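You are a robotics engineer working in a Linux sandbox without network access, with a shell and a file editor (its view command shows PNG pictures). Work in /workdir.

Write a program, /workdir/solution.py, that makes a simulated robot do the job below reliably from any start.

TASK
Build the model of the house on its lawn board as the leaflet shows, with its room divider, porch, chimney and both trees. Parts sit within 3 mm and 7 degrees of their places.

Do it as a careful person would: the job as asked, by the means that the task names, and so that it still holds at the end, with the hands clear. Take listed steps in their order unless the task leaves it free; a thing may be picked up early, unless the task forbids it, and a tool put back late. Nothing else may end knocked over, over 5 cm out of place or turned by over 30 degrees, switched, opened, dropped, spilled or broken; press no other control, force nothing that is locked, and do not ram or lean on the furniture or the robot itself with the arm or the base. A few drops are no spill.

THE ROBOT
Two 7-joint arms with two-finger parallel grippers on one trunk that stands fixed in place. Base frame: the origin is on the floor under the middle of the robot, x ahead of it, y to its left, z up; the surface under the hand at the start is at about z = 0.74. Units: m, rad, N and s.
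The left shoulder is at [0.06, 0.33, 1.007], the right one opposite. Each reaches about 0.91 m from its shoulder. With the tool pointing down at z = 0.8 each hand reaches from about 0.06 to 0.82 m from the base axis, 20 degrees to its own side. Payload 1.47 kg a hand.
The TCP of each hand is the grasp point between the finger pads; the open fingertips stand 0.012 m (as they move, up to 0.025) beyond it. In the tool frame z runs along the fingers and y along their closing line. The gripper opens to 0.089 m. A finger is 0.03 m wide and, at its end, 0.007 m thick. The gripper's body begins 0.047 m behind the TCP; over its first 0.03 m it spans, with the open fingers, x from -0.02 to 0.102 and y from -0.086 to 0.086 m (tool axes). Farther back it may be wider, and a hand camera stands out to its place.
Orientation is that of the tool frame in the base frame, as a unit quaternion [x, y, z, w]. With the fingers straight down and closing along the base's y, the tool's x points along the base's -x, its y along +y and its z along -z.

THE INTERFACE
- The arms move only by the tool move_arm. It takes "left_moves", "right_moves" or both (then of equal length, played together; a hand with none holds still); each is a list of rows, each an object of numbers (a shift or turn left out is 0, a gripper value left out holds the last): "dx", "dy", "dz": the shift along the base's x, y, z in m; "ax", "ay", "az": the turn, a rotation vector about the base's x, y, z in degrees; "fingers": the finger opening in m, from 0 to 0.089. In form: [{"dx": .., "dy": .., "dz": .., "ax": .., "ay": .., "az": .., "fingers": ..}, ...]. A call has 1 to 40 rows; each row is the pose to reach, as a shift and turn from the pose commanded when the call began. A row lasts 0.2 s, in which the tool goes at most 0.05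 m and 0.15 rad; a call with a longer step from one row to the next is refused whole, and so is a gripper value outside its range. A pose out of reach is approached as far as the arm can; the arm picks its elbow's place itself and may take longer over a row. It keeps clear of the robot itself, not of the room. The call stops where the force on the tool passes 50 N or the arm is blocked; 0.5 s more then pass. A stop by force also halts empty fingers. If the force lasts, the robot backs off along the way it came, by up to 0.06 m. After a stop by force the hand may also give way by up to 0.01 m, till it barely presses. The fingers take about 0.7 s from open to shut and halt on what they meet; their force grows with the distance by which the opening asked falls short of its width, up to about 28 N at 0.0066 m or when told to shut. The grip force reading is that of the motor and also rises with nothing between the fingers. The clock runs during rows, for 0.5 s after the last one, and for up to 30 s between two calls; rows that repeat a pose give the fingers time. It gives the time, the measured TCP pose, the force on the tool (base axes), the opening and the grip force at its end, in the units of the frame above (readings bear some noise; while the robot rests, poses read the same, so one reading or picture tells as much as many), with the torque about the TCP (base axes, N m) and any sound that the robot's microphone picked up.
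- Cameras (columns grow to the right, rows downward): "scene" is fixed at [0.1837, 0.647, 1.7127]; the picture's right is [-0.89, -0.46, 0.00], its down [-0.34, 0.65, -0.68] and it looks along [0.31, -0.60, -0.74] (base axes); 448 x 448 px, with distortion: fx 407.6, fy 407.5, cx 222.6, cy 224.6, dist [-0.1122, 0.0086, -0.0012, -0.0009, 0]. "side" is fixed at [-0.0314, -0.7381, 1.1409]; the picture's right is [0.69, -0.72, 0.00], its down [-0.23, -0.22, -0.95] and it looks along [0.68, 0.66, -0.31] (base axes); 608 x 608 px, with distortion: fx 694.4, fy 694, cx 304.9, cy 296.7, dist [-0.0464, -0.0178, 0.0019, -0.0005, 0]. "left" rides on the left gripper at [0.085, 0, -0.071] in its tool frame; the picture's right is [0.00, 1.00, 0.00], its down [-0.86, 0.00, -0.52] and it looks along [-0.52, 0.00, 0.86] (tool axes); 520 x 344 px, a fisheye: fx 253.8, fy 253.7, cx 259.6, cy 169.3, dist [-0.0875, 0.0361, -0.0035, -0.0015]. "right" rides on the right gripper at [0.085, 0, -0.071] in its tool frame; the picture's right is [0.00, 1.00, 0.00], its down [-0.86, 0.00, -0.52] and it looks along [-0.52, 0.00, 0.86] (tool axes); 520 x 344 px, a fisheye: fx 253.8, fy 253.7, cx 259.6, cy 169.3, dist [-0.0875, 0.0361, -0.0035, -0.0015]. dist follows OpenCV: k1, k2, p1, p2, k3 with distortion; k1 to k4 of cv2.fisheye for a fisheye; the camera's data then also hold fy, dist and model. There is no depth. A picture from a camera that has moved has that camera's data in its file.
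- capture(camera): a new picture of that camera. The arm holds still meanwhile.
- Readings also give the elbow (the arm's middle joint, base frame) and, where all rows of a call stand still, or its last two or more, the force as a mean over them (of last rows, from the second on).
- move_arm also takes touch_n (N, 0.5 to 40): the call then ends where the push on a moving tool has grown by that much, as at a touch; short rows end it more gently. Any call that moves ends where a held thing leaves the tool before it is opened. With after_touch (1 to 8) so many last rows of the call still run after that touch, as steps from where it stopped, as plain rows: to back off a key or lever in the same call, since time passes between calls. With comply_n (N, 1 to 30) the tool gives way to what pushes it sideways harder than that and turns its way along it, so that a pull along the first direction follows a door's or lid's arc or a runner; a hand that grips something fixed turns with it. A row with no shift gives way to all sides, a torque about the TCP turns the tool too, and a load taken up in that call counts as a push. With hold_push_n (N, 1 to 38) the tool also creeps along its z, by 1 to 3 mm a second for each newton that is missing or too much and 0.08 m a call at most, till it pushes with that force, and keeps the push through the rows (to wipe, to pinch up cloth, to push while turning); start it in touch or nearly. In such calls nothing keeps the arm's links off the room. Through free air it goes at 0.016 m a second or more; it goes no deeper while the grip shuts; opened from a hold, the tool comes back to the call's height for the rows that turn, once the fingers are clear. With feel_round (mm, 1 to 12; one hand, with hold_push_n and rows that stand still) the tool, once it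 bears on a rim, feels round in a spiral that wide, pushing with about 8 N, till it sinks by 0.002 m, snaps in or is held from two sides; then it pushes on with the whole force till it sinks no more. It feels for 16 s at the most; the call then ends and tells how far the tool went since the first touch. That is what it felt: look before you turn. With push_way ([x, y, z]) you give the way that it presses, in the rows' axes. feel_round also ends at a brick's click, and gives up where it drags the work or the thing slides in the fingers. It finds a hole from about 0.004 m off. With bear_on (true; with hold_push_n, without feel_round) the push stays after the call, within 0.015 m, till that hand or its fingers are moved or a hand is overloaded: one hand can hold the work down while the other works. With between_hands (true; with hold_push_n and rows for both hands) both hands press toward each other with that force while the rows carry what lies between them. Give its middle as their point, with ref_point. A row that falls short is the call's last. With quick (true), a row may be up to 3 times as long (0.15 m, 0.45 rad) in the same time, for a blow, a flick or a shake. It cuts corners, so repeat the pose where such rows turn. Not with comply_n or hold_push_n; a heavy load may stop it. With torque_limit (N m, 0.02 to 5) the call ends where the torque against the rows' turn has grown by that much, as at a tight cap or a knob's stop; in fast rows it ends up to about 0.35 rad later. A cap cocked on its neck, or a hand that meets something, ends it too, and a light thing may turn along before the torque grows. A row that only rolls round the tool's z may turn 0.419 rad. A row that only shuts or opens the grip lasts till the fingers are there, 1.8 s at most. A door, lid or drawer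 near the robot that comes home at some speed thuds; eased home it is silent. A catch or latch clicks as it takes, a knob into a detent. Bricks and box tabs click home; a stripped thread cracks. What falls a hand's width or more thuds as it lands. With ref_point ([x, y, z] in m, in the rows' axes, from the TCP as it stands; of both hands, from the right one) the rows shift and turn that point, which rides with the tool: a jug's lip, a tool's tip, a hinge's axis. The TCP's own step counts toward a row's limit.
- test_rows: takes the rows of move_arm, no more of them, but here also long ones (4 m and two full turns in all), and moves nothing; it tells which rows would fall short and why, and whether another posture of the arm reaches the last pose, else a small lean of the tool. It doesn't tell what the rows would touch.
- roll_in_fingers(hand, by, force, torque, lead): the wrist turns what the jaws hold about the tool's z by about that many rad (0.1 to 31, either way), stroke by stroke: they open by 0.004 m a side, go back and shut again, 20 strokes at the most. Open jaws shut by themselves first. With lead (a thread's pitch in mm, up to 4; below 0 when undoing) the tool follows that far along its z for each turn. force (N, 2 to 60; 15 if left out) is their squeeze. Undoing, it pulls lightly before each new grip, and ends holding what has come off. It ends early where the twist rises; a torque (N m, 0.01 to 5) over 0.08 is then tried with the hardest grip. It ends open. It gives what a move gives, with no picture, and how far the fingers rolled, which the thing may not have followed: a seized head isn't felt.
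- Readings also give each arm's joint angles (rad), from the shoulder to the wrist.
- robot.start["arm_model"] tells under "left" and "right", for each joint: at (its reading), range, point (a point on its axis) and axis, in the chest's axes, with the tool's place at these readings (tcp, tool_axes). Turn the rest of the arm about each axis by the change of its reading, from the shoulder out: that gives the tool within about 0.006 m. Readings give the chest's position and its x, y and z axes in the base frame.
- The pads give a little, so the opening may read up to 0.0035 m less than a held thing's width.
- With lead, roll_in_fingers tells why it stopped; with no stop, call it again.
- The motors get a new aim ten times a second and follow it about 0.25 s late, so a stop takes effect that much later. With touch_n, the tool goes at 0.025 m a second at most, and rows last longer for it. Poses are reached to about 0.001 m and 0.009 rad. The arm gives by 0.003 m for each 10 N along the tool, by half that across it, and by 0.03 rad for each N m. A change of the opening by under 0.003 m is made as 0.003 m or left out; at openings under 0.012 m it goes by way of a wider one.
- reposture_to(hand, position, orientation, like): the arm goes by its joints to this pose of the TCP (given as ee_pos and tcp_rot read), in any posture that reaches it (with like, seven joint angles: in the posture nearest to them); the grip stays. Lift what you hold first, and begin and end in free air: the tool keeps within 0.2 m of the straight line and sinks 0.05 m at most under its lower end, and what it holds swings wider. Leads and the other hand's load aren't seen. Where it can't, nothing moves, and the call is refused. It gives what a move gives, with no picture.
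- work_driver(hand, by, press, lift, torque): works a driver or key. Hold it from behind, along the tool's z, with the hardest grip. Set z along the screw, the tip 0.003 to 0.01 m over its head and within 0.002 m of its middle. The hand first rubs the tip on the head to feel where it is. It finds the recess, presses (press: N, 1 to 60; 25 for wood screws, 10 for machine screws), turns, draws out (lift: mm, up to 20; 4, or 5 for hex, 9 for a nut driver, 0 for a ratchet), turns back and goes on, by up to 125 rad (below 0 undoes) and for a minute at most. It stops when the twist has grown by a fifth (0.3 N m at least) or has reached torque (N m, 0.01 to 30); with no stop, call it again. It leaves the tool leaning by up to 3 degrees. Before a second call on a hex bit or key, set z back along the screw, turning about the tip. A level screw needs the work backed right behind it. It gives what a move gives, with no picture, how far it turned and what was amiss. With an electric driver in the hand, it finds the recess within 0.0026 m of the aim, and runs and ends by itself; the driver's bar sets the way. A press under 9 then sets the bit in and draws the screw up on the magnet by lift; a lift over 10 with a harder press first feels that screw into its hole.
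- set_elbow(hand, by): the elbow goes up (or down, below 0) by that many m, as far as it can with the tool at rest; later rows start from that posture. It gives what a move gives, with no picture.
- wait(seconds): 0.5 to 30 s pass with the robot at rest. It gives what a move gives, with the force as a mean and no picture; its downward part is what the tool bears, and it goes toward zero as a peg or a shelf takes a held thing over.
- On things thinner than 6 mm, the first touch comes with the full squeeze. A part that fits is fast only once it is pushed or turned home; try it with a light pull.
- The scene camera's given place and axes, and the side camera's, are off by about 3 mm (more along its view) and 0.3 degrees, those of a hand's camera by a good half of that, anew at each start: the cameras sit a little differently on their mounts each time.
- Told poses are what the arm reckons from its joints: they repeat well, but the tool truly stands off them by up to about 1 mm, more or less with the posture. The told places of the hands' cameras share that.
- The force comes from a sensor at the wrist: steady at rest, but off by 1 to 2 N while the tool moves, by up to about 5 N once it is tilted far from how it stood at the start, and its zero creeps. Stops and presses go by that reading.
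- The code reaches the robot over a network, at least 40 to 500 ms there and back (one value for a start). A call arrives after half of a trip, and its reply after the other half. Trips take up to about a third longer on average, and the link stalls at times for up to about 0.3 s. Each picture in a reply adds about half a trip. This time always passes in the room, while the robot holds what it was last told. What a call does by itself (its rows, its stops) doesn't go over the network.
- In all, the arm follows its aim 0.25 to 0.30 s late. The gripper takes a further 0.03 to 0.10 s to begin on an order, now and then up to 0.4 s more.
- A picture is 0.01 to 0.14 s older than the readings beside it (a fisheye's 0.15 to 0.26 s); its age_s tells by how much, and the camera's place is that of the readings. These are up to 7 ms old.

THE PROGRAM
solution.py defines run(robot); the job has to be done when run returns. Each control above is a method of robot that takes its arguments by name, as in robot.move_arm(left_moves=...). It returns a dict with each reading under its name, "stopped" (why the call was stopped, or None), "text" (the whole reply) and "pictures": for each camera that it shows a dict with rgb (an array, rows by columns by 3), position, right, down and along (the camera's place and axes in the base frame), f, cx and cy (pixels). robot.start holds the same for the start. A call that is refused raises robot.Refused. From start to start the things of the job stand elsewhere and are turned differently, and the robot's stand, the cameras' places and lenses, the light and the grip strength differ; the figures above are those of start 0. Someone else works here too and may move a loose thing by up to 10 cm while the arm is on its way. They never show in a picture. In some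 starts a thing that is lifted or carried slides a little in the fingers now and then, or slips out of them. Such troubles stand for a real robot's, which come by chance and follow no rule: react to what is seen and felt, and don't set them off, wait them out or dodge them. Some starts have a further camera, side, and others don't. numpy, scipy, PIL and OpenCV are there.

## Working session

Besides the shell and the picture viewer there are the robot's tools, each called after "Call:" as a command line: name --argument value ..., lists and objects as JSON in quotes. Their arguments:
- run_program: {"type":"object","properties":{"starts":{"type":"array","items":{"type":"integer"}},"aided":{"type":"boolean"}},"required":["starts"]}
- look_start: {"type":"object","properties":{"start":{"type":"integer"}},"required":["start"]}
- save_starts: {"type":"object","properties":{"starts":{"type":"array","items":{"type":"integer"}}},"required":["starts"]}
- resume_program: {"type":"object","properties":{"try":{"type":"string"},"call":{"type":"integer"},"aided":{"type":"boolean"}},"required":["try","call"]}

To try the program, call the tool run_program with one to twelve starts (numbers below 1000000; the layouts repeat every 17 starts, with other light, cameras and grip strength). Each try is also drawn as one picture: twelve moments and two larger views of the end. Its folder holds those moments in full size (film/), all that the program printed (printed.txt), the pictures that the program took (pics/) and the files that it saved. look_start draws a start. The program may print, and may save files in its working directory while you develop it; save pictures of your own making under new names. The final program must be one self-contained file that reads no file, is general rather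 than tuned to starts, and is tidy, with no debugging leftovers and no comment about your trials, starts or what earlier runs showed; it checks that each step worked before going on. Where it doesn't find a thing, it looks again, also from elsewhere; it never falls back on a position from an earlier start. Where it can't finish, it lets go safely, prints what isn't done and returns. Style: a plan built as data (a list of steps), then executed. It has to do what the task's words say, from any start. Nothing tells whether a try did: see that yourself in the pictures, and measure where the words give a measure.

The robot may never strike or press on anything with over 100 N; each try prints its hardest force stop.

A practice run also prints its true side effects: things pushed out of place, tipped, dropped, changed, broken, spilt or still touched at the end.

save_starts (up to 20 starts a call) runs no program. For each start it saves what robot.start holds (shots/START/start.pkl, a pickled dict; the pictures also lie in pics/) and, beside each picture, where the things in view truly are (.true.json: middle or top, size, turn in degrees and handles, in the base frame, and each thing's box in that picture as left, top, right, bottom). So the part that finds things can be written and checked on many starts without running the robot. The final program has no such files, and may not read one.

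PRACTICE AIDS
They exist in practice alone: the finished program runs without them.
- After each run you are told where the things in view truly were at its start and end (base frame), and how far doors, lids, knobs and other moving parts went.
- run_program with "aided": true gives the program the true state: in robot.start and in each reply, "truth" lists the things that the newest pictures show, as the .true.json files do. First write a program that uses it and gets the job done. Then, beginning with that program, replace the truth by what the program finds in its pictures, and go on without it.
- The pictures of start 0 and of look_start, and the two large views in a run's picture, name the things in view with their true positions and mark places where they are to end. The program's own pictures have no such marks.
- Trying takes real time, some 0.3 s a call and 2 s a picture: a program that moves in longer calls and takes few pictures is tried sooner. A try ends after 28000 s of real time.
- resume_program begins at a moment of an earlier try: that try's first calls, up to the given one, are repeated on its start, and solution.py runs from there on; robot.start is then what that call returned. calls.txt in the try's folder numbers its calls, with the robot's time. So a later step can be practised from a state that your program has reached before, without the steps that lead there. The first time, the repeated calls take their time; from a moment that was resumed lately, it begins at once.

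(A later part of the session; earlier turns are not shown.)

```bash
cd /workdir; cat src/1_geometry.py src/2_models.py
```

```text
"""Builds the model house on its lawn board, in the order of the leaflet.

The program keeps a small 3D model of every part, fits these models to the pictures of the
two hand cameras, and plans each grasp against them.  Lengths are in metres, except in the
part drawings and wherever MM stands beside a number.
"""
import itertools
from contextlib import suppress
from dataclasses import dataclass
from functools import cached_property, lru_cache

import cv2
import numpy as np
from scipy.optimize import linprog
from scipy.spatial import ConvexHull
from scipy.spatial.transform import Rotation

MM = 1e-3
X, Y, Z = np.eye(3)
HANDS = ("left", "right")


class Trouble(Exception):
    """A step did not work out as planned."""


# ---------------------------------------------------------------------------- geometry

def unit(vectors):
    return vectors / (np.linalg.norm(vectors, axis=-1, keepdims=True) + 1e-12)


def turn(vectors):
    """Rotation matrices of rotation vectors."""
    return Rotation.from_rotvec(vectors).as_matrix()


def turn_vector(matrices):
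    return Rotation.from_matrix(matrices).as_rotvec()


def about(axis, degrees):
    return turn(np.radians(degrees) * np.asarray(axis, float))


def pose(position=(0, 0, 0), rotation=np.eye(3)):
    matrix = np.eye(4)
    matrix[:3, :3], matrix[:3, 3] = rotation, position
    return matrix


def inverse(frame):
    return pose(-frame[:3, :3].T @ frame[:3, 3], frame[:3, :3].T)


def apply(frame, points):
    return points @ frame[:3, :3].T + frame[:3, 3]


def shifted(frame, shift):
    return pose(frame[:3, 3] + shift, frame[:3, :3])


def turned(frame, rotation, pivot):
    return pose(pivot + rotation @ (frame[:3, 3] - pivot), rotation @ frame[:3, :3])


def between(first, second, share):
    rotation = turn(share * turn_vector(second[:3, :3] @ first[:3, :3].T)) @ first[:3, :3]
    return pose((1 - share) * first[:3, 3] + share * second[:3, 3], rotation)


def trace(corners, step, angle=7.5):
    """Poses in small steps along straight lines through these ones, without the first."""
    path = []
    for first, second in zip(corners, corners[1:]):
        count = int(np.max(np.divide(gap(first, second), (step, angle)))) + 1
        path += [between(first, second, (k + 1) / count) for k in range(count)]
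    return path


def gap(first, second):
    """Distance and angle in degrees between two poses."""
    angle = np.linalg.norm(turn_vector(second[:3, :3] @ first[:3, :3].T))
    return np.linalg.norm(second[:3, 3] - first[:3, 3]), np.degrees(angle)


def slant(first, second):
    """Angle in degrees between two unit vectors."""
    return np.degrees(np.arccos(np.clip(first @ second, -1, 1)))


def swing(first, second):
    """The smallest rotation that takes one unit vector to another."""
    return about(unit(np.cross(first, second)), slant(first, second))


def upright(frame):
    return pose(frame[:3, 3], swing(frame[:3, 2], Z) @ frame[:3, :3])


class Solid:
    """A convex body of one colour, given by its corners in millimetres."""

    def __init__(self, corners, colour):
        self.corners, self.colour = np.array(corners, float) * MM, colour
        hull = ConvexHull(self.corners)
        normals = hull.equations[:, :3]
        kinds, face = np.unique(np.argmax(normals @ normals.T > 0.99999, axis=1), return_inverse=True)
        self.planes = hull.equations[kinds]
        self.triangles, self.normals = self.corners[hull.simplices], normals
        self.edges = [(*self.corners[np.delete(hull.simplices[i], k)], normals[i], normals[j])
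                      for i, others in enumerate(hull.neighbors) for k, j in enumerate(others)
                      if face[i] < face[j]]


def box(xs, ys, zs, colour):
    return Solid(list(itertools.product(xs, ys, zs)), colour)


def plate(outline, ys, colour):
    """A plate with this outline in x and z."""
    return Solid([(x, y, z) for x, z in outline for y in ys], colour)


def lathe(profile, colour, middle=(0, 0), sides=20):
    """A round body from pairs of radius and height."""
    angles = np.arange(sides) * 2 * np.pi / sides
    return Solid([(middle[0] + r * np.cos(a), middle[1] + r * np.sin(a), z)
                  for r, z in profile for a in angles], colour)


class Shape:
    """A union of solids, with points along its edges and on its surface."""

    def __init__(self, solids, spacing=3 * MM):
        self.planes = np.vstack([solid.planes for solid in solids])
        counts = [len(solid.planes) for solid in solids]
        self.firsts = np.cumsum([0] + counts[:-1])
        self.owner = np.repeat(np.arange(len(solids)), counts)
        self.colours = np.array([COLOUR_NAMES.index(solid.colour) for solid in solids])
        corners = np.vstack([solid.corners for solid in solids])
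        self.hull = corners[ConvexHull(corners).vertices]
        self.middle = (corners.min(0) + corners.max(0)) / 2
        self.radius = np.linalg.norm(corners - self.middle, axis=1).max()
        random = np.random.default_rng(0)
        self._sample_edges(solids, spacing, random)
        self._sample_surface(solids, spacing, random)

    def _sample_edges(self, solids, spacing, random):
        rows = []
        for start, end, first, second in (edge for solid in solids for edge in solid.edges):
            length = np.linalg.norm(end - start)
            count = max(1, round(length / spacing * 2))
            for share in (np.arange(count) + 0.5) / count:
                rows.append([*(start + share * (end - start)), *unit(end - start), *first, *second,
                             length / count * random.random() ** -1])
        rows = np.array(rows)
        rows = rows[self.depth(rows[:, :3]) > -0.3 * MM]
        self.edge_points, self.edge_ways = rows[:, :3], rows[:, 3:6]
        self.edge_normals, self.edge_rank = (rows[:, 6:9], rows[:, 9:12]), rows[:, 12]
        self.edge_sharp = np.sum(rows[:, 6:9] * rows[:, 9:12], axis=1) < 0.8

    def _sample_surface(self, solids, spacing, random):
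        triangles = np.vstack([solid.triangles for solid in solids])
        normals = np.vstack([solid.normals for solid in solids])
        colours = np.repeat(self.colours, [len(solid.triangles) for solid in solids])
        sides = triangles[:, 1:] - triangles[:, :1]
        areas = np.linalg.norm(np.cross(sides[:, 0], sides[:, 1]), axis=1) / 2
        count = max(600, int(areas.sum() / spacing ** 2))
        chosen = random.choice(len(areas), count, p=areas / areas.sum())
        points = np.einsum("nk,nkd->nd", random.dirichlet(np.ones(3), count), triangles[chosen])
        outer = self.depth(points + 0.01 * MM * normals[chosen]) > 0
        self.points, self.normals = points[outer], normals[chosen][outer]
        self.point_colours, self.area = colours[chosen][outer], areas.sum() * outer.mean()
        self.cloud = np.vstack([self.points, self.edge_points[self.edge_sharp][::2], self.hull])
        self.centre = self.points.mean(axis=0)

    def facing(self, way):
        """Points on the faces and edges that are turned some way."""
        edges = np.maximum(*(normals @ way for normals in self.edge_normals)) > 0.3
        return np.vstack([self.points[self.normals @ way > 0.3], self.edge_points[edges]])

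    def depth(self, points):
        """Roughly how far the points lie outside the shape; below zero they are inside."""
        heights = points @ self.planes[:, :3].T + self.planes[:, 3]
        return np.maximum.reduceat(heights, self.firsts, axis=1).min(axis=1)

    def cast(self, origin, ways):
        """Distance, colour and surface normal where rays meet the shape."""
        slopes = ways @ self.planes[:, :3].T
        slopes[slopes == 0] = 1e-12
        reach = -(origin @ self.planes[:, :3].T + self.planes[:, 3]) / slopes
        entries = np.where(slopes < 0, reach, -np.inf)
        enter = np.maximum.reduceat(entries, self.firsts, axis=1)
        leave = np.minimum.reduceat(np.where(slopes > 0, reach, np.inf), self.firsts, axis=1)
        enter[(enter > leave) | (enter < 0)] = np.inf
        solid = enter.argmin(axis=1)
        plane = np.where(self.owner == solid[:, None], entries, -np.inf).argmax(axis=1)
        return enter.min(axis=1), self.colours[solid], self.planes[plane, :3]


# ---------------------------------------------------------------------------- the kit

# Mean and spread of log(red / green), log(blue / green) and log brightness, against the table.
COLOURS = {
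    "table": (0.0, 0.0, -0.1, 0.018, 0.018, 0.17),
    "lawn": (-0.26, -0.5, -0.45, 0.03, 0.05, 0.18),
    "soil": (0.2, -0.2, -1.35, 0.06, 0.09, 0.2),
    "floor": (0.23, -0.4, -0.2, 0.025, 0.04, 0.2),
    "white": (0.01, -0.045, 0.0, 0.018, 0.028, 0.28),
    "hole": (0.15, -0.28, -1.3, 0.15, 0.2, 0.45),
    "wood": (0.2, -0.32, -0.3, 0.03, 0.045, 0.28),
    "yellow": (0.22, -0.96, -0.45, 0.04, 0.13, 0.28),
    "cream": (0.06, -0.15, -0.25, 0.027, 0.04, 0.33),
    "blue": (-0.13, 0.09, -0.45, 0.027, 0.03, 0.3),
    "pane": (-0.05, 0.04, -0.8, 0.06, 0.07, 0.33),
    "red": (0.8, -0.15, -0.8, 0.13, 0.1, 0.3),
    "brick": (0.47, -0.14, -0.7, 0.08, 0.045, 0.25),
    "stone": (0.0, -0.03, -0.2, 0.018, 0.022, 0.25),
    "slate": (-0.05, 0.08, -0.65, 0.02, 0.027, 0.22),
    "orange": (0.5, -0.63, -0.5, 0.05, 0.07, 0.28),
    "bark": (0.22, -0.25, -0.85, 0.07, 0.08, 0.28),
    "needles": (-0.33, -0.24, -0.9, 0.05, 0.05, 0.25),
    "black": (0.01, -0.03, -1.4, 0.04, 0.06, 0.25),
}
COLOUR_NAMES = list(COLOURS)

FOOT = 8            # how deep a foot goes into its slot
BOARD_HEIGHT = 20
STAND_HEIGHT = 18
PITCH = 36 / 55     # slope of the roof
RIDGE = 48.5        # height of the roof's underside, at the ridge, over its lowest edge


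def patch(xs, ys, colour, layer=1):
    """A coloured rectangle on a level face."""
    return box(xs, ys, (-1, 0.02 * layer), colour)


def bore(middle, radius):
    return lathe([(radius, -1), (radius, 0.06)], "hole", middle, sides=12)


def slot(middle, length, width=8):
    (x, y), a, b = middle, length / 2 + 0.1, width / 2 + 0.1
    return patch((x - a, x + a), (y - b, y + b), "hole", layer=3)


def tab(middle, length, width=8, colour="wood", height=FOOT + 1):
    rings = [(-1, 0), (0, 3), (0, height)]
    return Solid([(middle + i * (length / 2 + less), j * (width / 2 + less), z)
                  for less, z in rings for i in (-1, 1) for j in (-1, 1)], colour)


def window(x):
    return box((x - 10.8, x + 10.8), (-4.1, 4.1), (34.3, 58), "pane")


def post(radius, height, colour):
    return lathe([(radius - 1, 0), (radius, 3), (radius, height)], colour)


def board_shape():
    solids = [box((-150, 150), (-100, 100), (-BOARD_HEIGHT, 0), "soil"),
              patch((-150, 150), (-100, 100), "lawn"), patch((-85.2, 85.2), (-30.1, 80.1), "floor", 2),
              patch((-40.2, 40.2), (-72, -30.1), "white", 2), patch((-16.2, 16.2), (-100, -72), "white", 2),
              slot((0, 76), 120), slot((0, -26), 16), slot((-35, 25), 8, 60), slot((50, 53), 18, 18)]
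    for side in (-1, 1):
        solids += [slot((81 * side, 25), 8, 80), slot((43 * side, -26), 40),
                   bore((28 * side, -54), 5.2), bore((122 * side, -55), 4.1)]
    return Shape(solids, spacing=5 * MM)


def roof_shape():
    def slab(section, side, ys, colour):
        return Solid([(x, side * y, RIDGE - PITCH * y + z) for x, z in section for y in ys], colour)

    solids = [box((-96, 96), (-4.8, 4.8), (RIDGE, 63), "slate"),
              slab(itertools.product((40, 60), (4.6, 5.7)), 1, (18, 38), "hole")]
    for side in (-1, 1):
        solids.append(slab(itertools.product((-96, 96), (0, 5.6)), side, (0, 66.2), "slate"))
        solids += [slab([(86 * end, 1), (92 * end, 1), (92 * end, -5.2), (91 * end, -5.2)], side, (0, 66), "white")
                   for end in (-1, 1)]
    return Shape(solids, spacing=4 * MM)


def make_shapes():
    ball = [(19 * np.sin(a), 45 - 19 * np.cos(a)) for a in np.linspace(0.15, np.pi - 0.15, 10)]
    tiers = [[(17, 26.3), (17, 34.3), (8.5, 46)], [(13.5, 44.5), (13.5, 51.5), (7, 66)],
             [(9, 64), (9, 69.5), (2.5, 85)]]
    return {
        "board": board_shape(),
        "rack": Shape([box((-82, 82), (-110, 110), (-STAND_HEIGHT, 0), "wood"),
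                       slot((0, -88), 60), slot((-43, -44), 40), slot((43, -44), 40),
                       slot((0, 0), 120), slot((0, 44), 80), slot((0, 88), 80)], spacing=5 * MM),
        "holder": Shape([box((-80, 80), (-50, 50), (-STAND_HEIGHT, 0), "wood"),
                         slot((-56, -28), 16), bore((0, -28), 5.2), bore((56, -28), 5.2),
                         bore((-56, 28), 4.1), bore((0, 28), 4.1), slot((56, 28), 18, 18)], spacing=4 * MM),
        "divider": Shape([box((-46.5, 46.5), (-4, 4), (FOOT, 68), "yellow"), tab(0, 60)]),
        "door": Shape([box((-12, 12), (-4, 4), (FOOT, 52), "red"), tab(0, 16)], spacing=2 * MM),
        "doorway wall": Shape([box((-76.5, -13), (-4, 4), (FOOT, 75), "cream"),
                               box((13, 76.5), (-4, 4), (FOOT, 75), "cream"),
                               box((-20, 20), (-4, 4), (54, 75), "cream"),
                               tab(-43, 40), tab(43, 40), window(-52), window(52)]),
        "window wall": Shape([box((-76.5, 76.5), (-4, 4), (FOOT, 75), "cream"), tab(0, 120),
                              window(-50), window(0), window(50)]),
        "gable": Shape([plate([(-55, FOOT), (55, FOOT), (55, 75), (0, 111), (-55, 75)], (-4, 4), "blue"),
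                        tab(0, 80), window(0)]),
        "column": Shape([post(5, 56, "white"), lathe([(2.6, 55), (2.6, 61.5), (1.8, 64)], "white", sides=12)],
                        spacing=2 * MM),
        "canopy": Shape([box((-23, 23), (-40, 40), (0, 10), "slate")]
                        + [lathe([(2.9, -0.06), (2.9, 10.06)], "hole", (0, y), 12) for y in (-28, 28)]),
        "roof": roof_shape(),
        "chimney": Shape([tab(0, 17.7, 17.7, "brick", 132), box((-11, 11), (-11, 11), (130.5, 136), "stone")]),
        "maple": Shape([post(4, 28, "bark"), lathe(ball, "orange", sides=24)], spacing=2 * MM),
        "fir": Shape([post(4, 28, "bark")] + [lathe(tier, "needles") for tier in tiers], spacing=2 * MM),
    }


SHAPES = make_shapes()
ROUND = ("column", "maple", "fir")
TURNS_ALIKE = {"roof": 1, "chimney": 4, **dict.fromkeys(ROUND, 24)}

# The ways in which a part can lie on a level surface: turns away from upright.
LYING = {"gable": [(X, 90), (Y, 90), (Y, 147)], "column": [(Y, 90)], "chimney": [(Y, 89)],
         "canopy": [(Y, 90), (X, 90)], "fir": [(Y, 101), (Y, 64)], "maple": [(Y, 70)],
         "roof": [(X, 145), (X, -145), (X, 180)]}


def socket(x, y, degrees=0, z=-FOOT):
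    """The pose of a part on a board or stand, from millimetres."""
    return pose(np.array([x, y, z]) * MM, about(Z, degrees))


STOCK = {
    "rack": [("divider", socket(0, -88)), ("doorway wall", socket(0, -44)), ("window wall", socket(0, 0)),
             ("gable", socket(0, 44)), ("gable", socket(0, 88))],
    "holder": [("door", socket(-56, -28)), ("column", socket(0, -28)), ("column", socket(56, -28)),
               ("chimney", socket(56, 28))],
}
TREE_SOCKETS = [socket(-56, 28), socket(0, 28)]


class Thing:
    """Something on the table and where it is believed to be; it moves with its base, if it has one."""

    def __init__(self, name, shape, local=None, base=None):
        self.name, self.shape, self.local, self.base = name, shape, local, base
        self.grasped = None     # its pose in the fingers when they took it

    @property
    def frame(self):
        return self.local if self.base is None else self.base.frame @ self.local

    @frame.setter
    def frame(self, frame):
        self.local = frame if self.base is None else inverse(self.base.frame) @ frame

    @property
    def middle(self):
        return apply(self.frame, self.shape.middle)

    def attach(self, base):
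        frame, self.base = self.frame, base
        self.frame = frame

    def symmetries(self):
        count = TURNS_ALIKE.get(self.name, 2)
        return np.array([pose(rotation=about(Z, 360 * k / count)) for k in range(count)])

    def attitudes(self):
        """The rotations in which it can rest on the table."""
        return [np.eye(3), *(about(*way) for way in LYING.get(self.name, [(X, 90), (Y, 90), (X, 180)]))]

    def resting(self, rotation, level):
        """The pose over the origin in which it touches a level surface."""
        return pose((0, 0, level - (self.shape.hull @ rotation[2]).min()), rotation)

    def error(self, goal):
        """Distance and angle from a pose, allowing for its symmetry."""
        distance = np.linalg.norm(self.middle - apply(goal, self.shape.middle))
        if self.name in ROUND:
            return distance, slant(self.frame[:3, 2], goal[:3, 2])
        return distance, min(gap(self.frame, goal @ symmetry)[1] for symmetry in self.symmetries())
```

```bash
cd /workdir; cat src/3_vision.py
```

```text
# ---------------------------------------------------------------------------- the gripper

def finger_reach(opening):
    """How far the fingertips stand beyond the TCP."""
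    return np.sqrt(0.055 ** 2 - (opening / 2 - 0.009) ** 2) - 0.0292


@lru_cache(maxsize=None)
def finger_shape(opening):
    """The two fingers in the tool's frame."""
    inner, tip = opening / 2 / MM + 0.2, finger_reach(opening) / MM - 2.5
    outline = [(-16, tip - 40), (16, tip - 40), (16, tip - 2.7), (13.3, tip), (-13.3, tip), (-16, tip - 2.7)]
    return Shape([solid for side in (-1, 1) for solid in (
        plate(outline, (side * inner, side * (inner + 5.9)), "black"),
        box((-8, 8), (side * (inner + 4), side * (inner + 12.7)), (tip - 40, tip - 8), "black"))])


def gripper_boxes(opening):
    """Boxes around the fingers, knuckles, body, camera and wrist: lower and upper corners."""
    inner, tip = opening / 2 / MM, finger_reach(opening) / MM
    boxes = []
    for half, ys, zs in ((15, (0, 7), (tip - 42, tip)), (10, (0, 14), (tip - 42, tip - 8)),
                         (18, (3, 20), (tip - 58, tip - 41)), (18, (3, 34), (-50, tip - 52)),
                         (12, (3, 44), (-60, tip - 59))):
        for side in (-1, 1):
            low, high = sorted(side * (inner + y) for y in ys)
            boxes.append([(-half, low, zs[0]), (half, high, zs[1])])
    boxes += [[(-22, -58, -75), (22, 58, -46)], [(-38, -58, -140), (38, 58, -70)],
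              [(66, -24, -98), (106, 24, -56)], [(30, -10, -135), (85, 10, -85)],
              [(-68, -24, -135), (-30, 24, -95)], [(-48, -48, -200), (48, 48, -135)],
              [(-85, -85, -310), (85, 85, -200)]]
    return np.array(boxes) * MM


@lru_cache(maxsize=None)
def gripper_shade(opening):
    """All of the gripper that can hide something from a camera, fingers apart."""
    boxes = gripper_boxes(opening)[4:-1] / MM
    return Shape([box(*zip(*corners), "black") for corners in boxes], spacing=20 * MM)


# ---------------------------------------------------------------------------- vision

COLOUR_TABLE = np.array(list(COLOURS.values()))
TABLE_COLOUR, BLACK, UNKNOWN = COLOUR_NAMES.index("table"), COLOUR_NAMES.index("black"), -1
COARSE = 2          # pixels to a cell of the colour maps


class View:
    """One picture of a hand camera."""

    def __init__(self, picture, correction):
        axes = np.array([picture["right"], picture["down"], picture["along"]]).T
        self.frame = pose(picture["position"], Rotation.from_matrix(axes).as_matrix()) @ correction
        self.image = np.asarray(picture["rgb"], np.float32)
        self.focal = np.array([picture["f"], picture.get("fy", picture["f"])])
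        self.centre = np.array([picture["cx"], picture["cy"]])
        self.distortion = np.append(np.asarray(picture["dist"])[::-1], 1)
        self.grey, self.table, self.grippers = None, None, []
        self._maps = None

    @property
    def origin(self):
        return self.frame[:3, 3]

    def project(self, points):
        local = (points - self.origin) @ self.frame[:3, :3]
        aside = np.hypot(local[..., 0], local[..., 1]) + 1e-12
        angle = np.minimum(np.arctan2(aside, local[..., 2]), 1.5)
        scale = angle * np.polyval(self.distortion, angle ** 2) / aside
        return local[..., :2] * scale[..., None] * self.focal + self.centre

    def rays(self, pixels):
        flat = (pixels - self.centre) / self.focal
        bent = np.linalg.norm(flat, axis=-1, keepdims=True)
        angles = np.linspace(0, 1.5, 300)
        angle = np.interp(bent, angles * np.polyval(self.distortion, angles ** 2), angles)
        return np.concatenate([unit(flat) * np.sin(angle), np.cos(angle)], axis=-1) @ self.frame[:3, :3].T

    def shows(self, pixels, border=0):
        size = np.array(self.image.shape[1::-1]) - 1
        inside = np.all((pixels >= border) & (pixels <= size - border), axis=-1)
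        return inside & (np.linalg.norm(pixels - self.centre, axis=-1) < 250 - border)

    def colours(self, pixels):
        maps = pixels.astype(np.float32)
        return cv2.remap(self.image, maps[..., 0], maps[..., 1], cv2.INTER_LINEAR,
                         borderMode=cv2.BORDER_REPLICATE)

    def tints(self, colours):
        logs = np.log(colours * (140 / self.grey) + 6) - np.log(146)
        return np.stack([logs[..., 0] - logs[..., 1], logs[..., 2] - logs[..., 1], logs.mean(axis=-1)], axis=-1)

    def likeness(self, colours, kinds, shade=0):
        """How much colours look like those of the kit, from 0 to 1; shade is an allowance for dark ones."""
        table = COLOUR_TABLE[kinds]
        misfit = self.tints(colours) - table[..., :3]
        misfit = np.sum((misfit / table[..., 3:] / (1 + shade * np.maximum(-misfit[..., 2:], 0))) ** 2, axis=-1)
        return np.where(kinds == UNKNOWN, 0.5, 1 / (1 + (misfit / 9) ** 2))

    def cast(self, rays, things):
        """Distance, colour and surface normal of what the model holds along these rays."""
        distance = np.where(rays[:, 2] < -0.05, (self.table - self.origin[2]) / np.minimum(rays[:, 2], -0.05), 9.0)
        colour = np.where(distance < 9, TABLE_COLOUR, UNKNOWN)
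        normal = np.tile(Z, (len(rays), 1))
        for thing in dict.fromkeys((*things, *self.grippers)):
            towards = thing.middle - self.origin
            near = np.flatnonzero(towards @ towards - np.maximum(rays @ towards, 0) ** 2 < thing.shape.radius ** 2)
            if len(near):
                rotation = thing.frame[:3, :3]
                reach, kind, facing = thing.shape.cast(apply(inverse(thing.frame), self.origin), rays[near] @ rotation)
                first = reach < distance[near]
                near = near[first]
                distance[near], normal[near] = reach[first], facing[first] @ rotation.T
                colour[near] = kind[first]
        return distance, colour, normal

    def balance(self, things, widths, with_tint):
        """Adjusts grey, the table's colour in this picture, by those pixels that look as expected."""
        pixels = np.mgrid[10:self.image.shape[1]:12, 10:self.image.shape[0]:12].reshape(2, -1).T
        rays = self.rays(pixels)
        distance, kinds, _ = self.cast(rays, things)
        usable = self.shows(pixels, 8) & (kinds != BLACK) & (distance < 0.6) \
            & (self.origin[0] + distance * rays[:, 0] > 0.42)
        colours = self.colours(pixels[None])[0][usable]
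        for width in widths:
            misfit = self.tints(colours) - COLOUR_TABLE[kinds[usable], :3]
            alike = (np.abs(misfit[:, :2]).max(axis=1) < width) & (colours[:, 1] > 50)
            if alike.sum() > 20:
                red, blue, bright = np.median(misfit[alike], axis=0)
                self.grey = self.grey * np.exp(bright + with_tint * (np.array([red, 0, blue]) - (red + blue) / 3))

    def maps(self):
        """Rays of a coarse grid of pixels, and the likeness of each cell to each colour."""
        if self._maps is None:
            small = cv2.resize(self.image, None, fx=1 / COARSE, fy=1 / COARSE, interpolation=cv2.INTER_AREA)
            cells = np.stack(np.meshgrid(*map(np.arange, small.shape[1::-1])), axis=-1)
            pixels = (cells + 0.5) * COARSE - 0.5
            likeness = self.likeness(small[:, :, None], np.arange(len(COLOURS)))
            self._maps = self.rays(pixels), self.shows(pixels), likeness.astype(np.float32)
        return self._maps


def find_edges(view, thing, things, reach, shade=0):
    """Points on a thing's visible edges, their sideways directions in pixels per metre, how many
    pixels that way the picture has its edge, and how much each can be trusted."""
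    shape = thing.shape
    sight = apply(inverse(thing.frame), view.origin) - shape.edge_points
    first, second = (np.sum(normals * sight, axis=1) > 0 for normals in shape.edge_normals)
    span = np.linalg.norm(np.cross(shape.edge_ways, sight), axis=1) / np.sum(sight ** 2, axis=1)
    spacing = 4 if shape.radius > 0.09 else 2
    keep = ((first != second) | (first & shape.edge_sharp)) & (shape.edge_rank * span * view.focal[0] > spacing)
    points, ways = apply(thing.frame, shape.edge_points[keep]), shape.edge_ways[keep] @ thing.frame[:3, :3].T
    keep = view.shows(view.project(points), 4)
    points, ways = points[keep], ways[keep]

    sight = points - view.origin
    distance = np.linalg.norm(sight, axis=1)
    aside = unit(np.cross(sight, ways))
    nudge = aside * (distance * 1.5 / view.focal[0])[:, None]
    hit = view.cast(unit(np.vstack([sight, sight - nudge, sight + nudge])), things)
    depth, kinds, normals = (np.split(values, 3) for values in hit)
    differ = (kinds[1] != kinds[2]) | (np.sum(normals[1] * normals[2], axis=1) < 0.8) \
        | (np.abs(depth[1] - depth[2]) > 0.01)
    keep = (depth[0] > distance - 0.5 * MM) & differ & ((kinds[1] != BLACK) | (kinds[2] != BLACK))
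    if not keep.any():
        return np.zeros((0, 3)), np.zeros((0, 3)), np.zeros(0), np.zeros(0), np.zeros(0, bool)
    points, ways, aside, before, after = (v[keep] for v in (points, ways, aside, kinds[1], kinds[2]))

    pixels = view.project(points)
    along = unit(view.project(points + 0.1 * MM * ways) - pixels)
    across = along[:, ::-1] * [1, -1]
    scale = np.sum((view.project(points + 0.1 * MM * aside) - pixels) * across, axis=1) / (0.1 * MM)
    across *= np.sign(scale)[:, None]
    steps = np.arange(-reach - 2.5, reach + 2.6, 0.5)
    lines = pixels[:, None] + steps[:, None] * across[:, None]
    colours = sum(view.colours(lines + k * along[:, None]) for k in (-1, 0, 1)) / 3
    change = np.linalg.norm(colours[:, 4:] - colours[:, :-4], axis=2)
    lower, middle, upper = change[:, 2:-4], change[:, 3:-3], change[:, 4:-2]
    likely = (view.likeness(colours[:, :-10], before[:, None], shade) + 0.1) \
        * (view.likeness(colours[:, 10:], after[:, None], shade) + 0.1)
    worth = middle / (middle + 20) * np.sqrt(likely) * ((middle >= lower) & (middle > upper) & (middle > 5))
    best = np.arange(len(points)), np.argmax(worth / (1 + (steps[5:-5] / reach) ** 2), axis=1)
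    finer = 0.25 * (lower - upper)[best] / np.minimum((lower + upper - 2 * middle)[best], -1e-6)
    offsets = steps[5:-5][best[1]] + np.clip(finer, -0.25, 0.25)
    return points, aside * np.abs(scale)[:, None], offsets, worth[best], before != after


class Freedom:
    """Things, or a camera, that may be off as one: by about shift (mm) and tilt (degrees)."""

    def __init__(self, members, shift, tilt, axes=np.eye(3), pivot=None):
        self.members, self.axes = members, axes
        self.pivot = members[0].middle if pivot is None else pivot
        self.spread = np.r_[np.ones(3) * MM * shift, np.ones(3) * np.radians(tilt)]

    def slopes(self, points, ways):
        return np.hstack([ways @ self.axes, np.cross(points - self.pivot, ways) @ self.axes])

    def moved(self, frame, change):
        return shifted(turned(frame, turn(self.axes @ change[3:]), self.pivot), self.axes @ change[:3])


def fit(freedoms, views, things, reaches=(8, 5, 3, 2, 2)):
    """Moves things and cameras until the model's edges lie on those in the pictures.

    Gives, for each of the things, how many of its edge points were found and how many were sought.
    """
    starts = {member: member.frame for freedom in freedoms for member in freedom.members}
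    movers = [member for member in starts if isinstance(member, Thing)]
    pairs, things = list(itertools.product(views, movers)), [*movers, *things]
    stiffness = np.diag(np.concatenate([freedom.spread for freedom in freedoms]) ** -2)
    change = np.zeros(len(stiffness))
    for reach in reaches:
        found = [find_edges(view, thing, things, reach) for view, thing in pairs]
        slopes = np.vstack([np.hstack([each.slopes(*edges[:2]) * ((thing in each.members) - (view in each.members))
                                       for each in freedoms]) for (view, thing), edges in zip(pairs, found)])
        offsets, worth, distinct = (np.concatenate([edges[k] for edges in found]) for k in (2, 3, 4))
        step = np.zeros(len(change))
        for width in np.geomspace(reach, max(0.7, reach / 4), 5):
            weights = worth / (1 + ((offsets - slopes @ step) / width) ** 2) ** 2
            step = np.linalg.solve(slopes.T @ (slopes * weights[:, None]) + stiffness,
                                   slopes.T @ (weights * offsets) - stiffness @ change)
        change += step
        for member, frame in starts.items():
            for freedom, share in zip(freedoms, change.reshape(-1, 6)):
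                frame = freedom.moved(frame, share) if member in freedom.members else frame
            member.frame = frame
    agree = distinct & (np.abs(offsets - slopes @ step) < 1.3) & (worth > 0.15)
    owners = np.repeat([movers.index(thing) for _, thing in pairs], [len(edges[0]) for edges in found])
    return {thing: np.array([agree[owners == k].sum(), distinct[owners == k].sum()]) for k, thing in enumerate(movers)}


def support(thing, views, things):
    """By how many the edge points of a thing that the pictures bear out exceed those that they don't."""
    found = (find_edges(view, thing, things, 2, shade=1.2)[2:] for view in views)
    return sum(distinct @ (2 * worth * np.exp(-offsets ** 2 / 2) - 0.6) for offsets, worth, distinct in found)


def visible(view, points, things):
    sight = points - view.origin
    free = view.cast(unit(sight), things)[0] > np.linalg.norm(sight, axis=1) - 1.5 * MM
    return free & view.shows(view.project(points))


def colour_match(group, views, things, count=200):
    """The share of a group's visible surface that has the right colour, and its size in pixels."""
    right = size = 0
    for view, thing in itertools.product(views, group):
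        shape, frame = thing.shape, thing.frame
        points, normals = apply(frame, shape.points[:count]), shape.normals[:count] @ frame[:3, :3].T
        sight = view.origin - points
        pixels = np.maximum(np.sum(sight * normals, axis=1), 0) / np.linalg.norm(sight, axis=1) ** 3 \
            * shape.area / count * view.focal[0] ** 2 * visible(view, points, [*group, *things])
        right += pixels @ view.likeness(view.colours(view.project(points)[None])[0], shape.point_colours[:count])
        size += pixels.sum()
    return right / max(size, 1), size


class Evidence:
    """How much better a group of things would explain a picture, within some bounds, than the rest of the model."""

    def __init__(self, view, others, bounds):
        self.view = view
        self.rays, valid, likeness = view.maps()
        depth, colour, _ = view.cast(self.rays.reshape(-1, 3), others)
        self.depth, colour = depth.reshape(valid.shape), colour.reshape(valid.shape)
        spots = (view.origin + self.rays * self.depth[..., None])[..., :2]
        self.inside = np.all((spots > bounds[0]) & (spots < bounds[1] + 0.03), axis=-1)
        outline = cv2.morphologyEx(colour.astype(np.int16), cv2.MORPH_GRADIENT, np.ones((3, 3), np.uint8)) > 0
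        gain = likeness - np.maximum(np.take_along_axis(likeness, colour[..., None], axis=2), 0.35)
        doubtful = outline | (spots[..., 0] < bounds[0, 0])
        self.gain = np.where(doubtful[..., None], np.minimum(gain, 0), gain) * (valid & (colour != BLACK))[..., None]

    def seeds(self, colour):
        """Origins and directions of the rays to the cells that have this colour and are unexplained."""
        cells = cv2.erode((self.gain[..., colour] > 0.3).astype(np.uint8), np.ones((2, 2), np.uint8))
        rays = self.rays[(cells > 0) & self.inside]
        return np.hstack([np.tile(self.view.origin, (len(rays), 1)), rays])

    def score(self, points, normals, colours, areas):
        """The gain, in pixels, from surface points of several trial poses."""
        view = self.view
        sight = view.origin - points
        distance = np.linalg.norm(sight, axis=-1)
        cells = np.floor((view.project(points) + 0.5) / COARSE).astype(int)
        column, row = (np.clip(cells[..., k], 0, self.depth.shape[1 - k] - 1) for k in (0, 1))
        seen = (column == cells[..., 0]) & (row == cells[..., 1]) & (distance < self.depth[row, column] + 0.006)
        pixels = np.maximum(np.sum(sight * normals, axis=-1), 0) / distance ** 3 * areas * view.focal[0] ** 2
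        return np.sum(self.gain[row, column, colours] * pixels * seen, axis=-1), np.sum(pixels * seen, axis=-1)


class Search:
    """Looks for a group of things by their colours, trying many poses of the first of them."""

    def __init__(self, group, views, things, bounds):
        self.bounds, self.random = bounds, np.random.default_rng(int(views[-1].image.sum()))
        self.evidence = [Evidence(view, [thing for thing in things if thing not in group], bounds) for view in views]
        self.places = [np.eye(4) if thing is group[0] else inverse(group[0].frame) @ thing.frame for thing in group]
        count = 150 if len(group) == 1 else 80
        parts = [(apply(place, shape.points[:count]), shape.normals[:count] @ place[:3, :3].T,
                  shape.point_colours[:count], np.full(count, shape.area / count))
                 for place, shape in zip(self.places, (thing.shape for thing in group))]
        self.points, self.normals, self.colours, self.areas = map(np.concatenate, zip(*parts))
        self.middle, self.is_round = group[0].shape.middle, TURNS_ALIKE.get(group[0].name, 2) > 2
        self.axis = np.outer((0, 2), self.middle)

    def rate(self, frames):
        """Gain and visible size, in pixels, at each of these poses."""
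        rotations = np.swapaxes(frames[:, :3, :3], 1, 2)
        points, normals = self.points @ rotations + frames[:, None, :3, 3], self.normals @ rotations
        return np.sum([each.score(points, normals, self.colours, self.areas) for each in self.evidence], axis=0)

    def guesses(self, rests, count=4000):
        """Poses, turned and slid from resting ones, that cover a pixel of one of the group's main colours."""
        shares = np.bincount(self.colours, self.areas * (self.colours != COLOUR_NAMES.index("soil")))
        colours, found = np.flatnonzero(shares > 0.4 * shares.max()), [np.zeros((0, 4, 4))]
        for colour in colours:
            seeds = np.vstack([each.seeds(colour) for each in self.evidence])
            if len(seeds):
                seeds, frames, points = (self.random.choice(each, count // len(colours))
                                         for each in (seeds, rests, self.points[self.colours == colour]))
                frames[:, :3, :3] = turn(self.random.uniform(0, 2 * np.pi, (len(frames), 1)) * Z) @ frames[:, :3, :3]
                points = np.einsum("nij,nj->ni", frames[:, :3, :3], points)
                reach = (points[:, 2] + frames[:, 2, 3] - seeds[:, 2]) / seeds[:, 5]
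                frames[:, :2, 3] = (seeds[:, :3] + reach[:, None] * seeds[:, 3:] - points)[:, :2]
                found.append(frames)
        return np.concatenate(found)

    def best(self, frames, count):
        """The few of these poses that gain most, within the bounds and unlike each other; best first."""
        middles = (frames[:, :3, :3] @ self.middle + frames[:, :3, 3])[:, :2]
        frames, chosen = frames[np.all((middles > self.bounds[0]) & (middles < self.bounds[1]), axis=1)], []
        for frame in frames[np.argsort(-self.rate(frames)[0])[:1000]] if len(frames) else ():
            if len(chosen) < count and all(self.differ(frame, other) for other in chosen):
                chosen.append(frame)
        return np.reshape(chosen, (-1, 4, 4))

    def differ(self, first, second):
        """Whether two poses are unlike, whichever way the thing is turned round its own axis."""
        return np.abs(apply(first, self.axis) - apply(second, self.axis)).max() > 0.012 \
            or not self.is_round and abs(first[:3, 0] @ second[:3, 0]) < 0.92

    def improve(self, frames, shift, tilt, keep=12, rounds=7, tries=30):
        """Lets the best few poses climb by ever smaller random steps; best first."""
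        best = self.best(frames, keep)
        for size in np.geomspace(1, 0.12, rounds) if len(best) else ():
            steps = self.random.normal(size=(len(best) * tries, 6)) * np.r_[np.array(shift) * MM, np.radians(tilt)] * size
            steps[::tries] = 0
            trials = np.repeat(best, tries, axis=0)
            middles = trials[:, :3, :3] @ self.middle + trials[:, :3, 3] + steps[:, :3]
            trials[:, :3, :3] = turn(steps[:, 3:]) @ trials[:, :3, :3]
            trials[:, :3, 3] = middles - trials[:, :3, :3] @ self.middle
            gains = self.rate(trials)[0].reshape(len(best), tries)
            best = trials.reshape(len(best), tries, 4, 4)[np.arange(len(best)), gains.argmax(axis=1)]
        return self.best(best, keep)
```

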